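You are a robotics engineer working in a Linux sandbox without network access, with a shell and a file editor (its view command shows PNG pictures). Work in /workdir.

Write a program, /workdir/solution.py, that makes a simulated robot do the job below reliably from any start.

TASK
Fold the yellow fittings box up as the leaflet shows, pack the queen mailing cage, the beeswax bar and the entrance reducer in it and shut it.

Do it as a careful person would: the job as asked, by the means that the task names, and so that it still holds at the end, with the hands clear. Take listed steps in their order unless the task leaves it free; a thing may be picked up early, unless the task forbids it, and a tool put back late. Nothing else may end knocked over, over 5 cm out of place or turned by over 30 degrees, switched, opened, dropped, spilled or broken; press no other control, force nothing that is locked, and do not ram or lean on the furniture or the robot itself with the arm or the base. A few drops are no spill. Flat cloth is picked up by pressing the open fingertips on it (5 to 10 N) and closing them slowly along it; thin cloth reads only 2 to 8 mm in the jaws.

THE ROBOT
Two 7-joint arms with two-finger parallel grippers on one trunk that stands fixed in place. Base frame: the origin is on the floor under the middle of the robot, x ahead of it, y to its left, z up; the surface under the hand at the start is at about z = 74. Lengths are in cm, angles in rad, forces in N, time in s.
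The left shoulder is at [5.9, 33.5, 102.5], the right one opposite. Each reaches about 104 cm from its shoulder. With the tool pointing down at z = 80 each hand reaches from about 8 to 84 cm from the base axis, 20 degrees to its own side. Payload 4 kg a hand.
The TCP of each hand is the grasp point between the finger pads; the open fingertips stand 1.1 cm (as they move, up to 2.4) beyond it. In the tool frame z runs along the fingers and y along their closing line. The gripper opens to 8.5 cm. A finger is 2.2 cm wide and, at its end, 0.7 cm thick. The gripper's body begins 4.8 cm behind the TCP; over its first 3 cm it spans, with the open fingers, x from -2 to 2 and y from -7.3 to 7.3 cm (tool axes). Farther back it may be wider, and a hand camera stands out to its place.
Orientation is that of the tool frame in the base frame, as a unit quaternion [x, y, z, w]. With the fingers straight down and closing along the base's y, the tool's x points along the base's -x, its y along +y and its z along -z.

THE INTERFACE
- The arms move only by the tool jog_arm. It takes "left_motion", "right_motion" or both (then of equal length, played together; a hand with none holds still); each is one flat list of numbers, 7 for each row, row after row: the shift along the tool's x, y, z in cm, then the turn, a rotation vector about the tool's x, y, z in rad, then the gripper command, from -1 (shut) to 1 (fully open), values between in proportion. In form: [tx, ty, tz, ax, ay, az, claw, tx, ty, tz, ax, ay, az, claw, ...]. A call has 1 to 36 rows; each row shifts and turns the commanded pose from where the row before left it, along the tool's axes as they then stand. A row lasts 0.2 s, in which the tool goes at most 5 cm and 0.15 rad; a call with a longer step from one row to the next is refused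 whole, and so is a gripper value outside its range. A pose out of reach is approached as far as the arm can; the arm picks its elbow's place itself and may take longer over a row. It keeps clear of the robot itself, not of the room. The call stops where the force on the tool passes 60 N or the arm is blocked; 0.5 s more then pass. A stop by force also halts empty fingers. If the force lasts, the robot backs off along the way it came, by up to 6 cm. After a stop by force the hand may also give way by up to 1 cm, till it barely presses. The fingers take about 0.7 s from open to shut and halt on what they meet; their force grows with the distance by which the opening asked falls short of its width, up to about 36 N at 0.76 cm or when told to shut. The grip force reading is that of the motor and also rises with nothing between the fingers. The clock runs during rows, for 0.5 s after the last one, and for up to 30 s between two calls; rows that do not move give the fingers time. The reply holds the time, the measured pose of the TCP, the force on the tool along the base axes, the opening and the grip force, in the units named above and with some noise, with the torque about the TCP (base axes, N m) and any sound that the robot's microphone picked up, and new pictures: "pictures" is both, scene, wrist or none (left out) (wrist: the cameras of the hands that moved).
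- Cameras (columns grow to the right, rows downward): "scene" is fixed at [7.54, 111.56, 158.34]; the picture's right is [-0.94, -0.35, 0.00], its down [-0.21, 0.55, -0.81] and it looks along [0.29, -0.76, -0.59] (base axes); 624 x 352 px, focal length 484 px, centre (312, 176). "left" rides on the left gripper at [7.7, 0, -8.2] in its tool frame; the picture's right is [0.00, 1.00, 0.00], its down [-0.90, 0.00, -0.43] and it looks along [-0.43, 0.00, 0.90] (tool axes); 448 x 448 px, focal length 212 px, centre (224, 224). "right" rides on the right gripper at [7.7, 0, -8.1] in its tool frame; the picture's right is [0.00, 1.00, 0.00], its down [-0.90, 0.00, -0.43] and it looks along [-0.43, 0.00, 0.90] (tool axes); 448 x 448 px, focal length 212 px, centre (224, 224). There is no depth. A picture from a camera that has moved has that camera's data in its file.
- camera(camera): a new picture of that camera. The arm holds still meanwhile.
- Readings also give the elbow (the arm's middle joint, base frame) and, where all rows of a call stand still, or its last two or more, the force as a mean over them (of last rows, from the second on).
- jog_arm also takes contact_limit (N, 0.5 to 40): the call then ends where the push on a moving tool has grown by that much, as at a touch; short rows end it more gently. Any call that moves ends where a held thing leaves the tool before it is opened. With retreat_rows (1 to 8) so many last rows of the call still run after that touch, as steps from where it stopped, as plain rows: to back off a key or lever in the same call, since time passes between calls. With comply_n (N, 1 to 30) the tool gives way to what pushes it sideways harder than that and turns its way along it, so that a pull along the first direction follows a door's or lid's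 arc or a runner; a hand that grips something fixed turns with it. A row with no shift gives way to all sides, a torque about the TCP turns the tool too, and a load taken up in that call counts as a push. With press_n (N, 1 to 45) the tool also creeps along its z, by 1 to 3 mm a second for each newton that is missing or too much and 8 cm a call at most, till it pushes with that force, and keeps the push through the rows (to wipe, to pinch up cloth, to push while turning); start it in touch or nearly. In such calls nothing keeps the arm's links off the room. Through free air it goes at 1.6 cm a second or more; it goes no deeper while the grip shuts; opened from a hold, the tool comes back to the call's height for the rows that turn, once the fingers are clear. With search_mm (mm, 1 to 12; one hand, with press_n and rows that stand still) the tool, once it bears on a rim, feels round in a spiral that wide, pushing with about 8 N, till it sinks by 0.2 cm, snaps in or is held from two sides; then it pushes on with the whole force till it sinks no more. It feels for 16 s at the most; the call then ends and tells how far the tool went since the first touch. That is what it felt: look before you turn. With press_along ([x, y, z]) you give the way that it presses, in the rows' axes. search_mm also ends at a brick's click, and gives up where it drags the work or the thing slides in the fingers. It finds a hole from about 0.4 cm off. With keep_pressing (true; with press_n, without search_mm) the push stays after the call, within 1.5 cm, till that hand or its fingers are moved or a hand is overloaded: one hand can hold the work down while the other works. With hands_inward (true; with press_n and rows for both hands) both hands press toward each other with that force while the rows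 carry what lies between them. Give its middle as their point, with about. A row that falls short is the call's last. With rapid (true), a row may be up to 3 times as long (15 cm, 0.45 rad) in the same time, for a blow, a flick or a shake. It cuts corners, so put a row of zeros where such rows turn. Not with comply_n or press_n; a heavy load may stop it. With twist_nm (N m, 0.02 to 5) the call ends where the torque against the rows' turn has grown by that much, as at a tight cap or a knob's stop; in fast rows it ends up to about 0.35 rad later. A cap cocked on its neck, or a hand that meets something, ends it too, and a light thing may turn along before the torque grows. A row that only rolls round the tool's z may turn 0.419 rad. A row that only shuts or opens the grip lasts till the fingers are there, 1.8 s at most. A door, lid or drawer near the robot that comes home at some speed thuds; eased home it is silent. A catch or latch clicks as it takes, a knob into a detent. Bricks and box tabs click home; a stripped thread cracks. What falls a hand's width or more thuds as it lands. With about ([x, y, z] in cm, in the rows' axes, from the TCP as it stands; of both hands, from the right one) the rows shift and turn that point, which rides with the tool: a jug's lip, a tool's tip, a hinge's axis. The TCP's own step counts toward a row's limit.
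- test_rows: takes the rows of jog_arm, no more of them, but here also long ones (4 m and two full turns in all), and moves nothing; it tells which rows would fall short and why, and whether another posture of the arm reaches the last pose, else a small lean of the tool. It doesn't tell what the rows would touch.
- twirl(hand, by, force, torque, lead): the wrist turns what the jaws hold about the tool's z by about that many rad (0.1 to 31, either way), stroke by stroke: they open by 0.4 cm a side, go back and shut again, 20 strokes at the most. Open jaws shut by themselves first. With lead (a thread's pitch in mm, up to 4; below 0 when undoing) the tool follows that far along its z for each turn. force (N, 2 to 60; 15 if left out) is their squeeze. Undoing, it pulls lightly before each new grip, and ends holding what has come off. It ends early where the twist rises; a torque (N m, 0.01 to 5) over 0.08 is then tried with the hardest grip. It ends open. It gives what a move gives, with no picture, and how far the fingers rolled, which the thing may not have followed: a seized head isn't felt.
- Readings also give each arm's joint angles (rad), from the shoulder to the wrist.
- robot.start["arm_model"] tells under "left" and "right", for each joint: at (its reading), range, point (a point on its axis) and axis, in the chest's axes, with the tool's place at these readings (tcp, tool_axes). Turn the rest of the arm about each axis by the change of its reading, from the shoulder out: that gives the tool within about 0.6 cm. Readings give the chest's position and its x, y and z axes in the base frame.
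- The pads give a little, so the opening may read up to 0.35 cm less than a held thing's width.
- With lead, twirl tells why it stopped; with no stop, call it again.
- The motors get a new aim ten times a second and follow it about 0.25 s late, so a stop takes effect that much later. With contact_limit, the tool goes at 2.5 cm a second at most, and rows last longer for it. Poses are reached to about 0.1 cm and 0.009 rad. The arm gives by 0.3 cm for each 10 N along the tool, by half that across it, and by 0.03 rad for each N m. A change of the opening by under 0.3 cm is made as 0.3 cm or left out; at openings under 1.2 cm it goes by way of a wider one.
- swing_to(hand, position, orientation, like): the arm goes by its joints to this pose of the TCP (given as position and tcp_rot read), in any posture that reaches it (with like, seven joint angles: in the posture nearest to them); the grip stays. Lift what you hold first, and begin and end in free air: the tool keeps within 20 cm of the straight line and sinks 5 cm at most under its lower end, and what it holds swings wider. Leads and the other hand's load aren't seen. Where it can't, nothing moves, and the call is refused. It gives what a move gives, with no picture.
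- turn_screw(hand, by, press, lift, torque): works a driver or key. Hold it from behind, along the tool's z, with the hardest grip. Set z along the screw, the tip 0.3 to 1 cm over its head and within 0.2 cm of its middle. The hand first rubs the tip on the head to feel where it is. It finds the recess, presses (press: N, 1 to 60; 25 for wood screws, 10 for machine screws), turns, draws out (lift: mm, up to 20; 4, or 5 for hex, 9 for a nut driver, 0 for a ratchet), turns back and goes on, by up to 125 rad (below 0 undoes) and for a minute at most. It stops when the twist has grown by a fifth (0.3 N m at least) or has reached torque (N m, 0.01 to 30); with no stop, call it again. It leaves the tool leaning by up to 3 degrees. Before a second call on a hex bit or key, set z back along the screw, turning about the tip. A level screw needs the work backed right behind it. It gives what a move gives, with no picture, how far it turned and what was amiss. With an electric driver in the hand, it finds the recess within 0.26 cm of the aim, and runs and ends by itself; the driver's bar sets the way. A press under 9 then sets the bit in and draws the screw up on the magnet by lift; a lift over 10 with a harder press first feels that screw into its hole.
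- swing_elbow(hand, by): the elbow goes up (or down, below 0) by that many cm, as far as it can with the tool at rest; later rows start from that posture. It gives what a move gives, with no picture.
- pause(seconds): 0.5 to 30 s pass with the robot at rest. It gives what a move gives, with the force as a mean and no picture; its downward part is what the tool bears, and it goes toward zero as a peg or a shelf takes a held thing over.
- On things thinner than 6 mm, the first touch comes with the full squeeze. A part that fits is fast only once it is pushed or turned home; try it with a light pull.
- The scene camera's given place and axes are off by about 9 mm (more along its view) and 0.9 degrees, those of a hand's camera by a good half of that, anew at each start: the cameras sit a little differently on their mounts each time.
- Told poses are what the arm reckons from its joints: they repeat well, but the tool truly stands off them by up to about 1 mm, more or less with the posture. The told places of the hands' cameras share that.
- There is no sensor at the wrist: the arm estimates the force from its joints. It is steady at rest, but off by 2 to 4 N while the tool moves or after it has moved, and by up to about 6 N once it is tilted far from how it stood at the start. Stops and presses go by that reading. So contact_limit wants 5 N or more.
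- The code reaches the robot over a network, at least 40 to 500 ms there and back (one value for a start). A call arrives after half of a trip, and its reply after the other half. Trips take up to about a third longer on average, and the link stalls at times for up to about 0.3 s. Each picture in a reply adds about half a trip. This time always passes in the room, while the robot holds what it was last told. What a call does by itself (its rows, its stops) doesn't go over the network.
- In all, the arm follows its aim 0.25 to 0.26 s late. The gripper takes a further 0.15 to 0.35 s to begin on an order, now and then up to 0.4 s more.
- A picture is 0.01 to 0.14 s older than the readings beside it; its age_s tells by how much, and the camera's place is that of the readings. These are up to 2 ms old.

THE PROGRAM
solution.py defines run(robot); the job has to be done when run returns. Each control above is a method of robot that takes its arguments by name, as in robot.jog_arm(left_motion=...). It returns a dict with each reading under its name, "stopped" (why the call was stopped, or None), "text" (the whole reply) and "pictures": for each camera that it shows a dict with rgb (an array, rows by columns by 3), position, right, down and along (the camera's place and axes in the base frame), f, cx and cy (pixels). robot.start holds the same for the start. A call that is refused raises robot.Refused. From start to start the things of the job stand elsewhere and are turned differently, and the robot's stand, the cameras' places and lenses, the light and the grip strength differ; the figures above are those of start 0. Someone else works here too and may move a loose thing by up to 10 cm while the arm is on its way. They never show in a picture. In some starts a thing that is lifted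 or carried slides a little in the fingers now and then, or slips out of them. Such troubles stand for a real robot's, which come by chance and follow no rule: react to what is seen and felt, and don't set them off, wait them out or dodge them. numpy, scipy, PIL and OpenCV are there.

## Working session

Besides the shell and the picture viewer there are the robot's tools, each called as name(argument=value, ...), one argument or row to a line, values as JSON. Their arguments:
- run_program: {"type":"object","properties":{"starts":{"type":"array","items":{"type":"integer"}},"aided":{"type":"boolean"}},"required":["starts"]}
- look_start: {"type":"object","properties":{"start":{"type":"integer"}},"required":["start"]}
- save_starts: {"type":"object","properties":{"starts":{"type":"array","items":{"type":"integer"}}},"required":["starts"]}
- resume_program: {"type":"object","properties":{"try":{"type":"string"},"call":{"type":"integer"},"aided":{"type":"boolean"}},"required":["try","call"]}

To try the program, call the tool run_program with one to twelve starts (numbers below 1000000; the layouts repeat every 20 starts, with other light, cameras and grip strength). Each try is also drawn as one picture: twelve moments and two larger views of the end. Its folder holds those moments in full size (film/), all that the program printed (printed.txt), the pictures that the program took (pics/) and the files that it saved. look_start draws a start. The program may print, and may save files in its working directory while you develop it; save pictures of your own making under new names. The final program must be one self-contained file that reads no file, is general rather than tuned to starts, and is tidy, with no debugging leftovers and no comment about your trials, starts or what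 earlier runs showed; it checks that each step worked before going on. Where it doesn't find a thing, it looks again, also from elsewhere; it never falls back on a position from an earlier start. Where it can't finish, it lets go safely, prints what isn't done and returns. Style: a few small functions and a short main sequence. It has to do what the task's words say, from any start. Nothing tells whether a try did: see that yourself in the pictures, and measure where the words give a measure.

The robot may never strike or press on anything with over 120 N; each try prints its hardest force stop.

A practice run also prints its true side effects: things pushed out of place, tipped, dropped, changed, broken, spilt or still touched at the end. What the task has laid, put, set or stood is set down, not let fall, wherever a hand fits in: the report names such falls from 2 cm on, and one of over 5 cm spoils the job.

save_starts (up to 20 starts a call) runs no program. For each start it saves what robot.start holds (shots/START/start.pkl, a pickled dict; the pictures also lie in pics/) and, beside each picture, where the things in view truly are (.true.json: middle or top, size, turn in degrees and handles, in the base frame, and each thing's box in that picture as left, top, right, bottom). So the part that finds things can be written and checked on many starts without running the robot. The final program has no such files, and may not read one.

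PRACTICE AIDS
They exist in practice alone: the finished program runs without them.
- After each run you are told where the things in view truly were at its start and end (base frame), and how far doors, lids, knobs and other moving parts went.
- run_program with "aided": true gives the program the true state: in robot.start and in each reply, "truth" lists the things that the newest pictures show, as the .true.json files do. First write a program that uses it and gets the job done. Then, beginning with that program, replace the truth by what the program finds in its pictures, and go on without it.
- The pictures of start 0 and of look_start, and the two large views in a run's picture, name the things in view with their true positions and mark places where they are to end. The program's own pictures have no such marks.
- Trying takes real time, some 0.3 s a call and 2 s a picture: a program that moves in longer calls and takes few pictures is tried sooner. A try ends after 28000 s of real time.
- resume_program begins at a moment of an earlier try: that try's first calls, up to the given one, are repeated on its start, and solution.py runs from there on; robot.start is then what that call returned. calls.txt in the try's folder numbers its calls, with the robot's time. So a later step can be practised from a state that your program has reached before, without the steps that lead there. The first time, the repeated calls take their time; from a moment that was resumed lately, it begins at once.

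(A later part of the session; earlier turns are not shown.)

View /workdir/runs/052_start1/film.png

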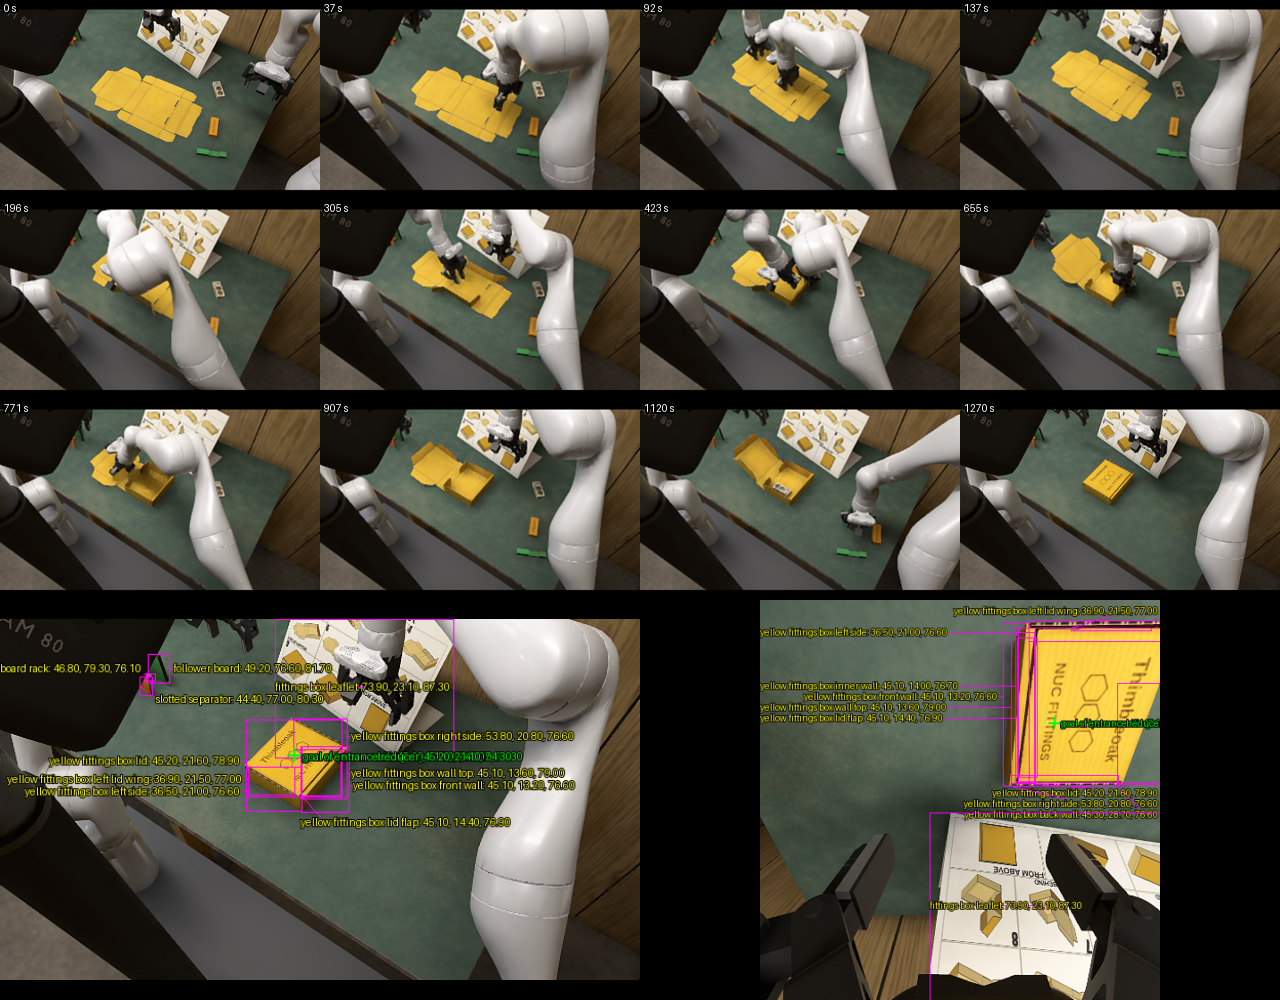

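```bash
cd /workdir && wc -l dev/src/* && cat dev/mk3 && cat dev/src/a_head.py dev/src/b_model.py
```

```text
   39 dev/src/a_head.py
  168 dev/src/b_model.py
  171 dev/src/c_box.py
  181 dev/src/d_arm.py
  310 dev/src/f_steps.py
  185 dev/src/g_rest.py
   85 dev/src/h_main.py
   43 dev/src/z_aid.py
  100 dev/src/z_dev.py
 1282 total
#!/bin/bash
# mk3 [first] [last] [verbose panels] [state file]: dev build with logging; "mk3 final" builds the clean one
cd /workdir/dev/src; cat a_head.py b_model.py c_box.py d_arm.py f_steps.py g_rest.py h_main.py | grep -v "DEBUG" > /workdir/solution.py
if [ "$1" != final ]; then cat z_dev.py >> /workdir/solution.py
echo "FIRST=${1:-None}; LAST=${2:-None}; VERBOSE=${3:-None}" >> /workdir/solution.py
[ -n "$4" ] && python3 -c "print('STATE=',open('/workdir/$4','rb').read())" >> /workdir/solution.py; fi
python3 -m py_compile /workdir/solution.py
"""Fold the yellow fittings box as its leaflet shows, pack the three things and shut it.

Lengths are in cm and angles in degrees. The box frame stands on the table under the middle of
the box's floor: u runs across the box, away from the robot, and v along it, toward the lid.
A hand's pose is the vector (x, y, z of the TCP, yaw, lean toward x, lean toward y, opening);
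at yaw 0 its camera is on the robot's side, and the lean is the way that its wrist is tipped.
"""
import collections
import functools
import itertools
import re

import cv2
import numpy as np
from scipy.optimize import least_squares
from scipy.spatial.transform import Rotation

TABLE = 74.0
NEAR, FAR = -1, 1
FRONT, BACK = -1, 1
NAMES = {NEAR: "near", FAR: "far"}


class Trouble(Exception):
    """A step did not go as it should."""


def sin(angle):
    return np.sin(np.radians(angle))


def cos(angle):
    return np.cos(np.radians(angle))


def turn(x=0.0, y=0.0, z=0.0):
    return Rotation.from_rotvec([x, y, z], degrees=True).as_matrix()


# ---------------------------------------------------------------- what the box looks like

def both_halves(*corners):
    return [*corners, *[(-u, v) for u, v in corners[::-1]]]


def cut_out_blank():
    """Each panel's parent, a point on its hinge, the way out from that and its corners, lying flat."""
    panels = {
        "floor": (None, (0, 0), (0, 0), both_halves((8.65, -7.65), (8.65, 7.65))),
        "front wall": ("floor", (0, -7.65), (0, -1), both_halves((8.75, -7.65), (8.75, -12.46))),
        "wall top": ("front wall", (0, -12.46), (0, -1), both_halves((8.35, -12.46), (8.35, -13.13))),
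        "inner wall": ("wall top", (0, -13.13), (0, -1), both_halves((8.35, -13.13), (8.05, -17.7))),
        "back wall": ("floor", (0, 7.65), (0, 1), both_halves((8.65, 7.65), (8.65, 12.46))),
        "lid": ("back wall", (0, 12.46), (0, 1), both_halves((8.2, 12.46), (8.2, 26.75))),
        "flap": ("lid", (0, 26.75), (0, 1), both_halves((7.7, 26.75), (6.55, 30.65)))}
    shapes = {
        "side": ((8.65, -7.32), (13.45, -7.32), (13.45, 7.32), (8.65, 7.32)),
        "front ear": ((9.0, -7.32), (13.2, -7.32), (13.2, -11.5), (12.2, -13.33), (9.0, -13.33)),
        "back ear": ((8.95, 7.32), (13.2, 7.32), (13.2, 11.1), (12.2, 12.85), (8.95, 12.85)),
        "wing": ((8.2, 13), (9.65, 13.7), (11.15, 15.25), (12.15, 17.6), (12.15, 24.5), (8.2, 26.05)),
        "tab": ((3, -17.7), (6.3, -17.7), (6.3, -18), (3, -18)),
        "slot": ((2.9, -7.2), (6.55, -7.2), (6.55, -6.8), (2.9, -6.8))}
    for side, name in NAMES.items():
        hinges = {"side": ("floor", (8.65 * side, 0), (side, 0)), "wing": ("lid", (8.2 * side, 0), (side, 0)),
                  "front ear": (name + " side", (0, -7.32), (0, -1)), "back ear": (name + " side", (0, 7.32), (0, 1)),
                  "tab": ("inner wall", (0, 0), (0, 0)), "slot": ("floor", (0, 0), (0, 0))}
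        for part, corners in shapes.items():
            panels[f"{name} {part}"] = *hinges[part], [(side * u, v) for u, v in corners]
    return panels


PANELS = cut_out_blank()


def slab(corners, thickness, axes, origin, shades):
    """A solid to be painted: its two faces, its normal, and the shades of its rim and its faces."""
    faces = np.array([[(*corner, z) for corner in corners] for z in (0, thickness)]) @ axes.T + origin
    return faces, axes[:, 2], shades


def box_solids(place, angles, flat="floor"):
    """The panels of the box at a place (x, y, heading), with these hinges bent and one panel lying flat."""
    frames = {None: (np.eye(3), np.zeros(3))}
    for name, (parent, hinge, out, _) in PANELS.items():
        (axes, origin), pivot = frames[parent], np.array([*hinge, 0.15])
        fold = turn(*angles.get(name, 0) * np.array([out[1], -out[0]]))
        frames[name] = axes @ fold, origin + axes @ (pivot - fold @ pivot)
    lie = turn(z=place[2]) @ frames[flat][0].T
    start = [*place[:2], TABLE] - lie @ frames[flat][1]
    return [slab(corners, 0.3, lie @ frames[name][0], start + lie @ frames[name][1],
                 (1, 0) if "slot" in name else (0.3, 1)) for name, (*_, corners) in PANELS.items()]


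def rim_points(solids):
    """Points along the rims of solids, and the way that the rim runs at each."""
    rings = [faces[1] for faces, _, _ in solids]
    corners = np.concatenate(rings)
    sides = np.concatenate([np.roll(ring, -1, axis=0) for ring in rings]) - corners
    counts = (np.linalg.norm(sides, axis=1) / 0.613).astype(int)
    shares = np.concatenate([(np.arange(count) + 0.5) / max(count, 1) for count in counts])
    corners, sides = np.repeat(corners, counts, axis=0), np.repeat(sides, counts, axis=0)
    return corners + shares[:, None] * sides, sides / np.linalg.norm(sides, axis=1, keepdims=True)


# ---------------------------------------------------------------- matching models to pictures

def pick(image, pixels):
    return cv2.remap(image, pixels.astype(np.float32), None, cv2.INTER_LINEAR)


def edge_field(image, shrink):
    """Which way each edge of an image faces, with faint and strong edges made nearly alike."""
    small = cv2.resize(image, None, fx=1 / shrink, fy=1 / shrink, interpolation=cv2.INTER_AREA)
    small = cv2.GaussianBlur(small.astype(np.float32), (0, 0), 1.0)
    across, down = cv2.Sobel(small, -1, 1, 0), cv2.Sobel(small, -1, 0, 1)
    strength = np.sqrt(cv2.GaussianBlur(across ** 2 + down ** 2, (0, 0), 2) + 60 ** 2)
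    return np.dstack([across / strength, down / strength])


class View:
    """A picture with its camera; mount corrects the camera's told place (cm) and axes (degrees)."""

    def __init__(self, picture, opening, mount=np.zeros(6)):
        self.picture, self.mount = picture, mount
        self.rgb = picture["rgb"].astype(np.float32)
        self.clear = np.ones(self.rgb.shape[:2], np.float32)
        hand = both_halves((18 + 11 * opening, 243 + 3 * opening), (224, 410 - 11 * opening), (224, 448))
        between = both_halves((8.5 * opening, 240), (11.5 * opening, 400))
        cv2.fillConvexPoly(self.clear, np.int32(np.add(hand, [224, 0])), 0)
        cv2.fillConvexPoly(self.clear, np.int32(np.add(between, [224, 0])), float(opening > 2))
        red, _, blue = cv2.split(self.rgb)
        self.attend(1.4 * np.maximum(red - blue, 3 * (red - 200)).clip(0))  # yellow, or white with glare

    def attend(self, feature):
        """Choose the image whose edges are matched."""
        self.edges = {shrink: edge_field(feature, shrink) for shrink in (1, 2, 4)}

    def camera(self):
        axes = np.transpose([self.picture[name] for name in ("right", "down", "along")])
        return self.picture["position"] + axes @ self.mount[:3], axes @ turn(*self.mount[3:])

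    def project(self, points):
        origin, axes = self.camera()
        seen = (points - origin) @ axes
        centre = self.picture["cx"] - 0.5, self.picture["cy"] - 0.5
        return self.picture["f"] * seen[..., :2] / np.maximum(seen[..., 2:], 0.5) + centre

    def paint(self, solids):
        """The solids as this camera would see them, at twice its resolution."""
        image, origin = np.zeros(np.multiply(self.clear.shape, 2), np.uint8), self.camera()[0]
        middles = np.array([faces[1].mean(0) for faces, _, _ in solids])
        order = middles[:, 2] - 0.02 * np.linalg.norm(middles - origin, axis=1) + [s[2][1] == 0 for s in solids]
        for index in np.argsort(order):
            faces, normal, (rim, face) = solids[index]
            front = int(normal @ (origin - middles[index]) > 0)
            corners = np.int32(16 * (2 * self.project(faces) + 0.5))
            if face:
                cv2.fillConvexPoly(image, cv2.convexHull(corners.reshape(-1, 2)), 255 * rim, shift=4)
            light = 0.55 + 0.45 * max(-0.4, normal[2] * (2 * front - 1))
            cv2.fillConvexPoly(image, corners[front], 255 * face * light, shift=4)
        return image

    def expected(self, solids, shrink):
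        clear = self.clear[::shrink, ::shrink, None]
        return edge_field(self.paint(solids), 2 * shrink) * clear

    def marks(self, solids, shrink):
        """For each rim point: the normal of its edge, how far along that the edge is seen, and a weight."""
        points, along = rim_points(solids)
        pixels = self.project(points)
        normals = (self.project(points + 0.1 * along) - pixels)[:, ::-1] * [1, -1]
        normals /= np.linalg.norm(normals, axis=1, keepdims=True) + 1e-9
        lines = ((pixels + 0.5) / shrink - 0.5)[:, None] + np.arange(-8, 9)[:, None] * normals[:, None]
        model, seen = (np.sum(pick(field, lines) * normals[:, None], axis=2)
                       for field in (self.expected(solids, shrink), self.edges[shrink]))
        model = model[:, 5:12] * np.hanning(9)[1:-1]
        fits = np.stack([np.sum(model * seen[:, k:k + 7], axis=1) for k in range(11)], axis=1)
        best = np.argmax(fits[:, 1:-1] - 0.05 * np.abs(np.arange(-4, 5)), axis=1)
        before, peak, after = (fits[np.arange(len(best)), best + k] for k in range(3))
        shift = best - 4 + np.clip((after - before) / np.maximum(4 * peak - 2 * before - 2 * after, 1e-3), -1, 1)
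        return normals, np.sum(normals * pixels, axis=1) + shrink * shift, np.clip(peak / 4 - 0.3, 0, 1)


def agreement(views, solids, shrink=2):
    """How much edge the solids should show, and how much of that the pictures hold."""
    fields = [(view.expected(solids, shrink), view.edges[shrink]) for view in views]
    return np.sum([(np.vdot(model, model), np.vdot(model, seen)) for model, seen in fields], axis=0)


def fit(views, solids_at, guess, slack, shrinks=(4, 2, 1, 1)):
    """The values near a guess at which the solids' rims lie on the edges seen; slack says how near."""
    values = guess = np.array(guess, float)
    for shrink in shrinks:
        marks = [view.marks(solids_at(values), shrink) for view in views]

        def misfit(trial):
            points = rim_points(solids_at(trial))[0]
            gaps = np.concatenate([np.sum(normals * view.project(points), axis=1) - goals
                                   for view, (normals, goals, _) in zip(views, marks)]) / shrink
            weights = np.concatenate([weights for _, _, weights in marks])
            return np.append(weights * np.sign(gaps) * np.sqrt(np.log1p((2 * gaps) ** 2)), (trial - guess) / slack)

        values = least_squares(misfit, values, x_scale=slack, max_nfev=12).x
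    solids_at(values)
    return values
```

```bash
cd /workdir && cat dev/src/c_box.py
```

```text
# ---------------------------------------------------------------- finding the box and the things

def ramp(value, low, high):
    return np.clip((value - low) / (high - low), 0, 1).astype(np.float32)


def tints(view):
    """How much redder, bluer and brighter than the green table each pixel is, as logarithms."""
    red, green, blue = cv2.split(np.log(cv2.GaussianBlur(view.rgb, (0, 0), 0.8) + 4))
    red, blue = red - green, blue - green
    table = (view.clear > 0) & (red < 0.04) & (red > -0.25) & (blue < -0.08) & (green > 3.5)
    return [part - np.median(np.append(part[table], [usual] * 999))
            for part, usual in ((red, -0.08), (blue, -0.22), (green, 4.5))]


def table_mask(view):
    red, blue, bright = tints(view)
    alike = ramp(abs(red), 0.14, 0.1) * ramp(abs(blue + 0.05), 0.3, 0.2) * ramp(abs(bright + 0.4), 1.1, 0.9)
    return alike * (view.rgb[..., 0] < 240)


def card_mask(view):
    red, blue, _ = tints(view)
    return np.maximum(ramp(red - blue, 0.4, 0.8), 0.5 * (view.rgb[..., 0] > 245))


def bar_mask(view, painted):
    """The cage and the wax: redder than the table or, before the box, unlike the card around them."""
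    red, blue, _ = tints(view)
    colours, card = np.uint8(np.clip(80 * np.dstack([red, -blue, red]) + 40, 0, 255)), painted > 100
    around = np.where(card[..., None], colours, np.median(np.vstack([colours[card], [0, 0, 0]]), axis=0))
    around = cv2.resize(cv2.medianBlur(np.uint8(around[::4, ::4]), 35), card.shape)
    unlike = ramp(np.linalg.norm(colours.astype(float) - around, axis=2), 12, 24)
    on_box = cv2.dilate(painted, np.ones((5, 5))) > 0
    warm = np.maximum(ramp(red, 0.04, 0.12), ramp(view.rgb[..., 0], 200, 235))
    return warm * np.where(on_box, unlike * cv2.erode(np.uint8(card), np.ones((5, 5))), 1)


def reducer_mask(view, painted):
    return ramp(tints(view)[0], -0.12, -0.28)


Kind = collections.namedtuple("Kind", "length width height mask")
Thing = collections.namedtuple("Thing", "warmth kind place")
BAR, REDUCER = Kind(8.3, 3.3, 1.85, bar_mask), Kind(11.0, 1.9, 1.9, reducer_mask)


def table_grid(xs, ys):
    return np.stack(np.broadcast_arrays(np.array(xs, float)[:, None], np.array(ys), TABLE), axis=-1)


def best_place(views, masks, points, weights, grid, headings):
    """The score and the place (x, y, heading) at which weighted points fall best on the masks."""
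    grid, best = grid.reshape(-1, 1, 3), (-np.inf, None)
    for heading in headings:
        scores = sum(pick(mask * view.clear, view.project(grid + points @ turn(z=heading).T)) @ weights
                     for view, mask in zip(views, masks))
        if scores.max() > best[0]:
            best = scores.max(), np.array([*grid[scores.argmax(), 0, :2], heading])
    return best


def fit_thing(view, kind, place):
    """The share of its edges that is seen, the place and the shape of a thing, lying flat or on its side."""
    tries = []
    for across, up in {(kind.width, kind.height), (kind.height, kind.width)}:
        def solids(at):
            corners = both_halves((kind.length / 2, -across / 2), (kind.length / 2, across / 2))
            return [slab(corners, up, turn(z=at[2]), [*at[:2], TABLE], (0.9, 1))]

        fitted = fit([view], solids, place, np.array([2, 2, 15]))
        expected, found = agreement([view], solids(fitted))
        tries.append((found / max(expected, 100), fitted, view.paint(solids(fitted))[::2, ::2] > 0))
    return max(tries, key=lambda one: one[0])


def sharpness(view, shape):
    """The share of a shape's outline along which the picture has a sharp edge, as a shadow has not."""
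    steps = cv2.morphologyEx(cv2.GaussianBlur(view.rgb, (0, 0), 1), cv2.MORPH_GRADIENT, np.ones((3, 3))).max(axis=2)
    outline = cv2.Canny(np.uint8(255 * shape), 50, 50) * view.clear > 0
    return np.mean(np.append(ramp(cv2.dilate(steps, np.ones((5, 5))), 10, 20)[outline], 0))


def find_things(view, kind, box):
    """The things of a kind that a view shows, the palest first."""
    painted, (red, blue, _) = view.paint(box.solids())[::2, ::2], tints(view)
    mask = kind.mask(view, painted).astype(np.float32)
    signs = mask - np.maximum(table_mask(view), painted > 0) * (1 - mask)
    ring = np.array([(x, y, 0) for x in np.linspace(-0.5, 0.5, 7) for y in (-0.5, 0.5)] + [(-0.5, 0, 0), (0.5, 0, 0)])
    points = np.vstack([ring * [kind.length - 1.5, kind.width / 3, 0], ring * [kind.length + 3.5, kind.width + 3.5, 0]])
    grid = table_grid(*np.add.outer(view.picture["position"][:2], np.arange(-26, 26, 0.8)))
    view.attend(255 * mask)
    things = []
    for _ in range(3):
        score, place = best_place([view], [signs], points + [0, 0, 1.2], np.repeat([1, -1], len(ring)) / len(ring),
                                  grid, range(0, 180, 12))
        if score < 1:
            break
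        share, place, shape = fit_thing(view, kind, place)
        DEBUG.append((score, share, place, sharpness(view, shape)))
        if share > 0.6 and score + share > 2 and sharpness(view, shape) > 0.78:
            things.append(Thing(np.median((red - blue)[shape]), kind, place))
        signs = np.where(cv2.dilate(np.uint8(shape), np.ones((7, 7))), -1, signs).astype(np.float32)
    return sorted(things, key=lambda thing: thing.warmth)


def free_table(views, box, grid):
    """Which points of a grid some view shows to be bare table or the blank."""
    masks = [np.maximum(table_mask(view), cv2.dilate(view.paint(box.solids())[::2, ::2], np.ones((7, 7))) > 0)
             for view in views]
    return np.max([pick(mask * view.clear, view.project(grid)) for view, mask in zip(views, masks)], axis=0) > 0.5


class Box:
    """Where the box stands and how far its hinges are bent."""

    def __init__(self):
        self.place, self.angles, self.flat = None, {}, "floor"

    def solids(self, place=None, angles=()):
        return box_solids(self.place if place is None else place, {**self.angles, **dict(angles)}, self.flat)

    def find(self, views):
        """Search the whole table for the box."""
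        points = []
        for faces, _, _ in self.solids((0, 0, 0)):
            rim, middle = rim_points([(faces, 0, 0)])[0], faces[1].mean(0)
            points += [middle + share * (rim[::int(4 / share)] - middle) - [0, 0, TABLE] for share in (0.4, 0.8)]
        points, masks = np.vstack(points), [card_mask(view) - table_mask(view) for view in views]
        grid, headings = table_grid(np.arange(24, 72, 1.5), np.arange(-12, 48, 1.5)), range(-60, 61, 5)
        for _ in range(2):
            x, y, heading = self.place = best_place(views, masks, points, np.ones(len(points)), grid, headings)[1]
            grid, headings = table_grid(*np.add.outer([x, y], np.arange(-3, 3, 0.5))), heading + np.arange(-6, 7)
        return self.settle(views, coarse=True)

    def follow(self, views):
        """Bring the place up to date, searching ever more widely while the pictures fit badly."""
        start, tries = self.place, []
        for search, enough in ((self.settle, 0.75), (functools.partial(self.settle, coarse=True), 0.45), (self.find, 0)):
            self.place = start
            tries.append((search(views) - 0.02 * len(tries), *self.place))
            if max(tries)[0] > enough:
                break
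        share, *place = max(tries)
        self.place = np.array(place)
        if share < 0.3:
            raise Trouble("the box cannot be made out")

    def measure(self, views, *panels):
        """Try panels at all of their angles and keep those that the pictures bear out best."""
        def score(angles):
            expected, found = agreement(views, self.solids(angles=zip(panels, angles)))
            return found - 0.3 * expected

        spans = [range(-48, 121, 4) if "ear" in panel else range(0, 109, 4) for panel in panels]
        self.angles.update(zip(panels, max(itertools.product(*spans), key=score)))
        self.settle(views, panels)
        return self.angles[panels[0]]

    def settle(self, views, panels=(), coarse=False):
        """Fit the place and the bent hinges. Tells what share of the box's edges is then seen."""
        names = list(self.angles)
        values = fit(views, lambda trial: self.solids(trial[:3], zip(names, trial[3:])),
                     [*self.place, *self.angles.values()],
                     np.array([1, 1, 2, *[4 if name in panels else 1 for name in names]]), (4, 2, 1, 1)[not coarse:])
        expected, found = agreement(views, self.solids(values[:3], zip(names, values[3:])))
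        self.place = values[:3]
        self.angles.update((name, angle) for name, angle in zip(names, values[3:]) if name in panels)
        return found / max(expected, 300)
```

```bash
cd /workdir && cat dev/src/d_arm.py dev/src/f_steps.py
```

```text
# ---------------------------------------------------------------- the arms

DOWN = np.diag([-1.0, 1.0, -1.0])
WRIST = 33.3
SWIVEL = {"left": -0.8, "right": -0.35}


def attitude(yaw, lean_x, lean_y):
    return turn(-lean_y, lean_x) @ turn(z=yaw) @ DOWN


def finger_length(opening):
    """How far the fingertips stand beyond the TCP."""
    return np.interp(opening, [2.1, 4.24, 6.44, 7.5, 8.52], [2.39, 2.23, 1.76, 1.45, 1.07])


def in_steps(start, way, step, twist=8.0):
    """The poses of the rows that lead from start through the poses of a way."""
    rows = []
    for goal in way:
        change = goal - start
        angle = abs(change[3]) + np.hypot(*change[4:6])
        count = int(max(np.linalg.norm(change[:3]) / step, angle / twist)) + 1
        rows += [np.append((start + change * k / count)[:6], goal[6]) for k in range(1, count + 1)]
        start = goal
    return rows


def as_motion(start, rows):
    """Poses as the flat list of steps that jog_arm takes."""
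    motion = []
    for row in rows:
        axes = attitude(*start[3:6])
        motion += [*axes.T @ (row - start)[:3],
                   *Rotation.from_matrix(axes.T @ attitude(*row[3:6])).as_rotvec(),
                   np.clip(row[6] / 4.26 - 1, -1, 1)]
        start = row
    return [float(value) for value in motion]


class Arm:
    def __init__(self, robot, side, box):
        self.robot, self.side, self.box = robot, side, box
        self.sign = 1 if side == "left" else -1
        self.shoulder = np.add(robot.start["arm_model"][side]["point"][1], robot.start["chest position"])
        self.reading, self.carrying, self.clicks = robot.start, False, 0
        self.mount, self.offset = np.zeros(6), np.zeros(3)  # the errors of its camera's place and of its told poses
        roll = np.degrees(self.read("joint angles")[6])
        self.aim = np.array([0, 0, 0, self.sign * (160 - roll), 0, 0, self.read("grip_width")])
        self.aim = self.measured()

    def read(self, name):
        return np.array(self.reading[f"{self.side}_{name}"])

    def view(self):
        picture = self.robot.camera(camera=self.side)["pictures"][self.side]
        return View({**picture, "position": picture["position"] - self.offset}, self.read("grip_width"), self.mount)

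    def measured(self):
        """The pose that the hand has, with the opening last asked for."""
        axes = Rotation.from_quat(self.read("tcp_rot")).as_matrix()
        lean = -np.degrees(axes[:2, 2]) / np.sinc(np.arccos(min(1, -axes[2, 2])) / np.pi)
        rest = attitude(self.aim[3], *lean).T @ axes
        yaw = self.aim[3] - np.degrees(np.arctan2(rest[1, 0], rest[0, 0]))
        return np.array([*self.read("position") - self.offset, yaw, *lean, self.aim[6]])

    def height(self):
        """The fingertips' height over the table."""
        pose = self.measured()
        return pose[2] + attitude(*pose[3:6])[2, 2] * finger_length(self.read("grip_width")) - TABLE

    def over(self, tip, yaw, lean=(0, 0), opening=0.0, off=(0, 0)):
        """The pose that brings the point off of the fingertips to tip, given in the base frame.

        The hand leans a little more or less where its wrist would be too near to the
        shoulder or too far from it.
        """
        tip, lean = np.add(tip, [0, 0, TABLE]), np.array(lean, float)
        for _ in range(3):
            arm = tip - WRIST * attitude(0, *lean)[:, 2] - self.shoulder
            span = np.linalg.norm(arm)
            excess = span - np.clip(span, 25.5, 71.5)
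            lean -= np.degrees(excess / WRIST) * arm[:2] / np.linalg.norm(arm[:2])
        tcp = tip - attitude(yaw, *lean) @ [*off, finger_length(opening)]
        return np.array([*tcp, yaw, *lean, opening])

    def at(self, tip, yaw, lean=(0, 0), opening=0.0, off=(0, 0)):
        """As over, but in the box frame."""
        x, y, heading = self.box.place
        axes = turn(z=heading)
        return self.over(axes @ tip + [x, y, 0], yaw + heading, axes[:2, :2] @ lean, opening, off)

    def move(self, way, step=4.0, twist=8.0, **options):
        """Go through the poses of a way. Tells whether a touch that was asked for ended it."""
        rows = in_steps(self.aim, way, step, twist)
        while rows:
            motion = {self.side + "_motion": as_motion(self.aim, rows[:36])}
            self.reading = self.robot.jog_arm(**motion, **options)
            self.clicks += self.reading["text"].count("click")
            why = self.reading["stopped"] or re.search(r".*out of reach.*|$", self.reading["text"])[0]
            done = int(re.search(r"row (\d+)|$", why)[1] or 36)
            self.aim, rows = rows[:done][-1], rows[done:]
            if "as was asked" in why:
                self.aim = np.append(self.measured()[:3], self.aim[3:])
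                return True
            if why or "press_n" in options:
                goal, self.aim = self.aim, self.measured()
            if re.search(r"short by 0\.[0-5] cm and 0\.0", why):
                continue
            if "held thing left" in why and not self.carrying:
                rows = in_steps(self.aim, [goal] + rows, step, twist)
            elif why:
                raise Trouble(why)
        return False

    def shifted(self, shift=(0, 0, 0), opening=None):
        return np.array([*self.aim[:3] + shift, *self.aim[3:6], self.aim[6] if opening is None else opening])

    def grip(self, opening):
        self.move([self.shifted(opening=opening)] * 5)
        return self.read("grip_width")

    def touch(self, goal):
        return self.move([goal], step=0.25, contact_limit=5)

    def press(self, force):
        """Press straight down, and keep pressing till the hand moves again."""
        down = [float(value) for value in -attitude(*self.aim[3:6])[2]]
        self.move([self.aim] * 8, press_n=force, keep_pressing=True, press_along=down)

    def rise(self, height):
        """Lift the fingertips straight up to at least that height, easing off a press first."""
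        for _ in range(2):
            up = height - self.height()
            if up > 0.5:
                self.aim = self.measured()
                tip = self.aim[:3] + attitude(*self.aim[3:6])[:, 2] * finger_length(self.aim[6])
                top = self.over((*tip[:2], height), self.aim[3], self.aim[4:6], self.aim[6])
                self.move([self.shifted((0, 0, min(up, z))) for z in (0.5, 1.0, 2.0)] + [top])
                self.aim = self.measured()

    def relax(self):
        """Swing the elbow back to its usual side, where it is clear of the other arm and of the room."""
        joints = self.read("joint angles")
        missing = SWIVEL[self.side] - joints[2]
        if abs(missing) > 0.3 and not self.carrying:
            joints[2] = np.clip(joints[2] + 2 * missing, -3, 3)
            self.reading = self.robot.swing_to(hand=self.side, position=self.read("position").tolist(),
                                               orientation=self.read("tcp_rot").tolist(), like=joints.tolist())
            self.aim = self.measured()

    def let_go(self):
        """Put down what the hand holds, open it a little and draw it back."""
        self.aim, holding = self.measured(), self.carrying and self.read("grip_width") > self.aim[6] + 0.2
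        self.carrying = False
        if holding:
            self.touch(self.shifted((0, 0, -self.height())))
        if self.height() < 15:
            self.grip(min(self.read("grip_width") + 1.5, 8.5))
            self.move([self.shifted(-back * attitude(*self.aim[3:6])[:, 2]) for back in (1, 2, 8)], step=1)

    def travel(self, goal, height=11.0):
        """Go up to a clear height, across, and down to goal."""
        self.rise(height)
        above = goal.copy()
        above[2] = max(goal[2], TABLE + height + finger_length(goal[6]))
        self.move([above])
        if height > 10:
            self.relax()
        if np.linalg.norm(goal - self.aim) > 0.1:
            self.move([goal])
        for allowed in (0.2, 0.25, 0.5):
            error = self.measured() - goal
            if np.linalg.norm(error[:3]) < allowed and np.linalg.norm(error[3:6]) < 6 * allowed:
                self.aim[:3] += error[:3] / 2
                return
            self.aim = self.measured()
            self.move([goal])
        raise Trouble(f"the {self.side} hand does not get to its place")


# ---------------------------------------------------------------- folding

def hover(job, arm, pose_at, height=11.0):
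    """Bring a hand over its place on the box, and follow the box if that has moved."""
    for _ in range(3):
        goal = pose_at(height)
        arm.travel(goal, height)
        job.look()
        if np.linalg.norm((pose_at(height) - goal)[:3]) < 1.0:
            return
    raise Trouble("the box keeps moving")


def pin(job, arm, u, v, yaw, lean=0.0, opening=3.0):
    """Hold the card down on the table with the fingertips."""
    off = (-1.1 * np.sign(round(attitude(yaw, 0, lean)[2, 0], 1)), 0)

    def pose_at(z):
        return arm.at((u, v, z), yaw, (0, lean), opening, off)

    hover(job, arm, pose_at)
    arm.move([pose_at(1.5)])
    if not arm.touch(pose_at(-0.5)):
        raise Trouble("the hand found nothing to hold down")
    arm.press(30)


def across(arm, hinge, out, yaw):
    """Poses in the plane across a hinge: the fingers' inner side r out from it and z up."""
    off = (-1.1 * np.sign(attitude(yaw, 0, 0)[:2, 0] @ out), 0)
    return lambda r, z: arm.at((*np.add(hinge, np.multiply(out, r)), z), yaw, opening=3, off=off)


def pry_up(job, arm, at, width, top=70):
    """Raise a panel that lies flat: push the fingertips on its cut edge and lift that."""
    hover(job, arm, lambda z: at(width + 1, z))
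    arm.move([at(width + 1, 0.8)])
    arm.touch(at(width + 1, -0.3))
    floor = np.clip(arm.height(), 0.03, 0.12)
    radius = width - 1.3
    arm.move([at(width + 0.8, floor), at(radius, floor)], step=0.4)
    arc = [(radius + angle / 175, angle) for angle in range(10, top + 1, 10)]
    arm.move([at(r * cos(angle), floor + r * sin(angle)) for r, angle in arc], step=0.8)
    clear = width + 0.8
    arm.move([at(clear * cos(top), clear * sin(top)), at(width + 1.5, clear * sin(top))], step=1)


def sweep(at, width, first, last):
    """The way on which the fingers lead a raised panel from one angle to another."""
    radius = width - 0.75
    return [at(width * cos(angle) + 0.15, min(radius - 0.2, width * sin(angle) - 1.3)) if angle <= 90
            else at(radius * cos(angle) + 0.15 * sin(angle), 0.15 + radius * sin(angle) - 0.15 * cos(angle))
            for angle in np.linspace(first, last, int(abs(last - first) / 7) + 2)]


def get_under(job, arm, at, width, panel):
    """Put the fingertips beside a panel's edge, with that raised enough to go under it."""
    for _ in range(3):
        if job.box.angles.get(panel, 0) > 18:
            hover(job, arm, lambda z: at(width + 1.5, z))
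            return arm.move([at(width + 1.5, 0.75)])
        pry_up(job, arm, at, width)
        arm.travel(at(width - 2, 11))
        job.box.angles[panel] = 26
        job.look()
        job.measure(panel)
    raise Trouble(f"the {panel} does not lift")


def fold_side(job, side):
    """Fold a side well past upright, so that it springs back to upright."""
    folder, holder = (job.right, job.left) if side == NEAR else (job.left, job.right)
    panel = NAMES[side] + " side"
    at = across(folder, (8.65 * side, 0), (side, 0), 0 if side == NEAR else 180)
    folder.travel(at(9, 14))
    pin(job, holder, -5.5 * side, 0, 180 if side == NEAR else 0)
    get_under(job, folder, at, 4.8, panel)
    folder.move(sweep(at, 4.8, 25, 150))
    r, z = -3.9, 1.6
    for _ in range(12):
        folder.move([at(r, z)], step=0.3)
        if folder.height() < 1.85:
            break
        deeper = np.clip(folder.height() - 1.8, 0.15, 0.4)
        r, z = r - 0.4 * deeper, z - deeper
    folder.move(sweep(at, 4.8, 150, 75) + [at(3, 3.9), at(3, 11)])
    job.overview({panel: 85, NAMES[side] + " front ear": -34, NAMES[side] + " back ear": -34})
    return job.measure(panel) > 78


def fold_ear(job, arm, side, end, yaw):
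    """Swing an ear in with the shut fingers, far enough that it stays square."""
    half_u, half_v = (1.1, 0.8) if yaw % 180 == 0 else (0.8, 1.1)

    def behind(angle, z=1.3):
        gap = 0.15 + half_u * abs(cos(angle)) + half_v * abs(sin(angle))
        inward, along = 4 * sin(angle) - gap * cos(angle), 4 * cos(angle) + gap * sin(angle)
        lean = (10 * side * cos(angle), 10 * end * sin(angle))
        return arm.at((side * (8.65 - inward), end * (7.32 + along), z), yaw, lean)

    hover(job, arm, lambda z: behind(-62, z))
    angles = [*np.linspace(-62, 165, 24), 165, 165, 165, *np.linspace(150, 65, 7)]
    arm.move([behind(angle) for angle in angles] + [behind(65, 11)])


def fold_ears(job, arm, end, yaw, least):
    ears = {side: f"{name} {'front' if end == FRONT else 'back'} ear" for side, name in NAMES.items()}
    for side, ear in ears.items():
        if job.box.angles[ear] < least:
            fold_ear(job, arm, side, end, yaw)
            job.box.angles[ear] = 84
    job.overview()
    return min(job.measure(ear) for ear in ears.values()) >= least


def fold_front_ears(job):
    pin(job, job.left, 0, 6, 90, lean=25)
    job.box.angles.update({"near side": 82, "far side": 82})
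    return fold_ears(job, job.right, FRONT, 0, 70)


def on_inner_wall(front_wall, wall_top, inner_wall, out):
    """(v, z) of a point on the inner wall's outer face, at these angles of the three hinges."""
    a, b, c = np.cumsum([front_wall, wall_top, inner_wall])
    return np.array([-7.65 - 4.81 * cos(a) - 0.67 * cos(b) - out * cos(c) - 0.15 * sin(c),
                     0.15 + 4.81 * sin(a) + 0.67 * sin(b) + out * sin(c) - 0.15 * cos(c)])


def front_finger(arm, point, lean, opening, thickness=0.0):
    """The pose that brings the finger on the box's side to a point (v, z)."""
    return arm.at((4.5, *point), -180, (0, -lean), opening, (0, -opening / 2 - thickness))


def lift_front(job):
    """Bend the front panels up till a finger fits under their edge."""
    arm, angles = job.right, job.box.angles
    for _ in range(5):
        if angles.get("front wall", 0) < 30:
            pry_up(job, arm, across(arm, (0, -7.65), (0, -1), -90), 10.0, top=60)
            angles.update({"front wall": 8, "wall top": 12})
        hover(job, arm, lambda z: front_finger(arm, (-19.5, z), 40, 0, 0.7))
        if on_inner_wall(job.measure("front wall", "wall top"), angles["wall top"], 0, 4.5)[1] > 2.0:
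            return
    raise Trouble("the front wall does not lift")


def roll_front(job):
    """Raise the front wall and roll the inner wall down over the ears, between the jaws."""
    arm = job.right
    finger = functools.partial(front_finger, arm)
    arm.move([finger((-19.5, 3), 40, 0, 0.7)])
    arm.move([finger((v, 1.4), 40, 0, 0.7) for v in (-19.5, -15.3)], step=1, contact_limit=15)
    points = [on_inner_wall(11 + 77 * f, 12 + 10 * f, 1 + 5 * f, 3.2) for f in np.linspace(0, 1, 10)]
    arm.move([finger(point, 40, np.interp(point[1], [5, 8], [0, 5.35]), 0.7) for point in points], step=1)
    arm.move([finger(on_inner_wall(90, top, inner, 3.3), 40, 5.35, thickness)
              for top, inner, thickness in ((35, 10, 0.5), (48, 16, 0.25), (60, 24, 0))], step=0.4)
    way = []
    for top, inner in ((65, 35), (65, 53), (66, 69), (68, 82), (70, 92), (75, 97), (80, 100)):
        point = on_inner_wall(90, top, inner, 3.3)
        jaws = point - [-7.8, min(2.4, point[1])]
        way.append(finger(point, np.degrees(np.arctan2(jaws[1], jaws[0])), np.hypot(*jaws)))
    arm.move(way, step=0.3, twist=3)


def seat_tabs(job):
    """With the walls pinched together, press on the wall top till the tabs click into the slots."""
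    left, right = job.left, job.right

    def pose_at(z):
        return left.at((-6, -7.0, z), 0, (-14, 12), off=(1.1, 0))

    left.travel(pose_at(6.6), 10)
    left.touch(pose_at(4.5))
    for _ in range(3):
        if left.clicks + right.clicks < 2:
            right.grip(0.3)
            left.press(35)
            right.grip(1.22)


def fold_front(job):
    pin(job, job.left, 0, 6, 90, lean=25)
    job.left.clicks = job.right.clicks = 0
    lift_front(job)
    roll_front(job)
    seat_tabs(job)
    if not job.left.clicks + job.right.clicks:
        job.overview({"front wall": 50, "wall top": 55, "inner wall": 55})
        return False
    job.overview({"front wall": 89.5, "wall top": 87, "inner wall": 93.5, "near side": 89.3, "far side": 89.3,
                  "near front ear": 89.6, "far front ear": 89.6})
    return True


def clamp_pose(arm, z=2.2, opening=0.0, tilt=0.0):
    """The jaws on either side of the front wall, with the tray tilted about its front edge."""
    tip = turn(x=tilt) @ [0, 0.48, z] - [0, 7.8, 0]
    return arm.at(tip, -180, (0, -tilt), opening)


def clamp_front(job):
    arm = job.right
    hover(job, arm, lambda z: clamp_pose(arm, z, 3.5))
    if arm.move([clamp_pose(arm, 6, 3.5), clamp_pose(arm, 2.2, 3.5)], step=1, contact_limit=10):
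        raise Trouble("the fingers came down on the front wall")
    if not 0.6 < arm.grip(0) < 1.4:
        raise Trouble("the front wall is not between the fingers")
    if np.any(np.abs(job.box.place - job.work_place) > [2, 2, 5]):
        job.box.place = job.work_place
        arm.move([clamp_pose(arm)], step=0.5, twist=1)


def fold_back_ears(job):
    clamp_front(job)
    return fold_ears(job, job.left, BACK, 270, 80)


def on_lid(back_wall, lid, out):
    """(v, z) of a point on the lid's outer face, at these angles of the two hinges."""
    slope = back_wall + lid
    return np.array([7.65 + 4.81 * cos(back_wall) + out * cos(slope) + 0.15 * sin(slope),
                     0.15 + 4.81 * sin(back_wall) + out * sin(slope) - 0.15 * cos(slope)])


def under_lid(arm, point, u=0.0):
    return arm.at((u, *point), 180, (0, 50), off=(0, 0.7))


def raise_back(job):
    """Raise the back wall with the lid.

    The right hand, clamped on the front wall, tips the tray so that the left gets under the lid.
    """
    left, right = job.left, job.right
    out = 12.6 if job.box.angles.get("flap", 0) > 30 else 16.5
    clamp_front(job)
    left.travel(under_lid(left, (18 + out, 1.6)), 22)
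    right.move([clamp_pose(right, tilt=10)], twist=3)
    if left.move([under_lid(left, (12.46 + out, 1.6))], step=1, contact_limit=10):
        raise Trouble("the hand does not get under the lid")
    right.move([clamp_pose(right)], twist=3)
    angles = [*range(10, 91, 10), 90, 70, 50, 35, 20]
    way = [under_lid(left, on_lid(angle, 8, np.interp(angle, [40, 80], [out, 10]))) for angle in angles]
    left.move(way + [under_lid(left, (35, 10))], step=2)
    job.overview({"back wall": 37, "lid": 5})
    return job.measure("back wall", "lid") > 25


def lay_lid_back(job):
    """Lay the lid on the table again, where its wings and flap can be creased."""
    arm = job.left
    clamp_front(job)
    points = [on_lid(angle, 0, 12) + [-0.8 * sin(angle), 0.3 + 0.8 * cos(angle)] for angle in range(55, 0, -10)]
    arm.travel(arm.at((0, 14, 20), 180, (0, 15)), 22)
    arm.move([arm.at((0, *point), 180, (0, 15)) for point in points + [(24.4, 0.45)] * 3], step=2)
    job.overview({"back wall": 7, "lid": 4})
    return job.measure("back wall", "lid") < 15


def crease(job, panel, hinge, out, yaw, top):
    """Fold a wing or the flap over to top; it keeps a good half of that."""
    arm = job.left
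    at = across(arm, hinge, out, yaw)
    arm.travel(arm.at((0, 36, 14), yaw, opening=3), 14)
    pin(job, job.right, 3 if out[0] < 0 else -3, 16.5, -90, lean=-30, opening=4.5)
    job.box.flat = "lid"
    get_under(job, arm, at, 3.9, panel)
    dwell = [at(-3.2, 0.3)] + [at(-3.2, -0.1)] * 3 if top > 160 else sweep(at, 3.9, top, top)
    arm.move(sweep(at, 3.9, 25, top) + dwell + sweep(at, 3.9, top, 50) + [at(3.5, 3), at(3.5, 11)])
    kept = 0.57 * (top - 12)
    job.overview({panel: kept})
    return job.measure(panel) > kept - 12


# ---------------------------------------------------------------- shutting

def astride_lid(arm, lid, opening, tilt):
    """One finger on the lid and the other outside the flap; tilt turns the hand off the lid's plane."""
    return arm.at((3, *on_lid(90, lid, 8)), 180, (0, 90 - lid - tilt), opening, (0, -opening / 2))


def shut_lid(job):
    """Swing the lid over, squeeze the flap in behind the front wall and push the lid home."""
    left, right = job.left, job.right

    def on_wall(z):
        return right.at((-3, -7.4, z), -180, (0, -45), 1.5, (0, -0.75))

    hover(job, right, on_wall)
    right.move([on_wall(6)])
    right.touch(on_wall(4.5))
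    right.press(15)
    job.look()
    left.travel(under_lid(left, (33, 7), 3), 22)
    stations = (22, 5, 11), (45, 8, 12), (60, 8, 11), (75, 8, 10), (90, 10, 8.5), (90, 20, 8.5), (90, 30, 8.5), (90, 40, 8.5)
    left.move([under_lid(left, on_lid(*station), 3) for station in stations], step=2)
    left.move([astride_lid(left, 45, 0, 0)] + [astride_lid(left, 45, min(w, 8.4), -3) for w in range(11)])
    left.move([astride_lid(left, 52, 8.4, 5), astride_lid(left, 58, 8.4, 17)], step=1)
    left.move([astride_lid(left, 58, 8.4 - 2.2 * f, 17 + 9 * f) for f in (*np.linspace(0, 1, 7), 1, 1)])
    left.move([astride_lid(left, lid, 6.2, 26) for lid in (65, 70, 75, 78)], step=0.3)
    left.move([astride_lid(left, 78, 6.2 + 1.2 * f, 26 - 8 * f) for f in np.linspace(0, 1, 4)]
              + [astride_lid(left, 80, 7.4, 8)])
    right.aim = right.measured()
    right.move([right.shifted(-8 * attitude(*right.aim[3:6])[:, 2])], step=1)
    left.move([astride_lid(left, lid, 7.4, tilt) for lid, tilt in ((86, -2), (90, -7), (92, -9))], step=0.5)
    job.overview({"back wall": 88, "lid": 92, "flap": 87, "near wing": 89, "far wing": 89})
    tucked = job.measure("back wall", "lid") + job.box.angles["lid"] > 174
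    return tucked and min(job.measure(name + " wing") for name in NAMES.values()) > 45
```

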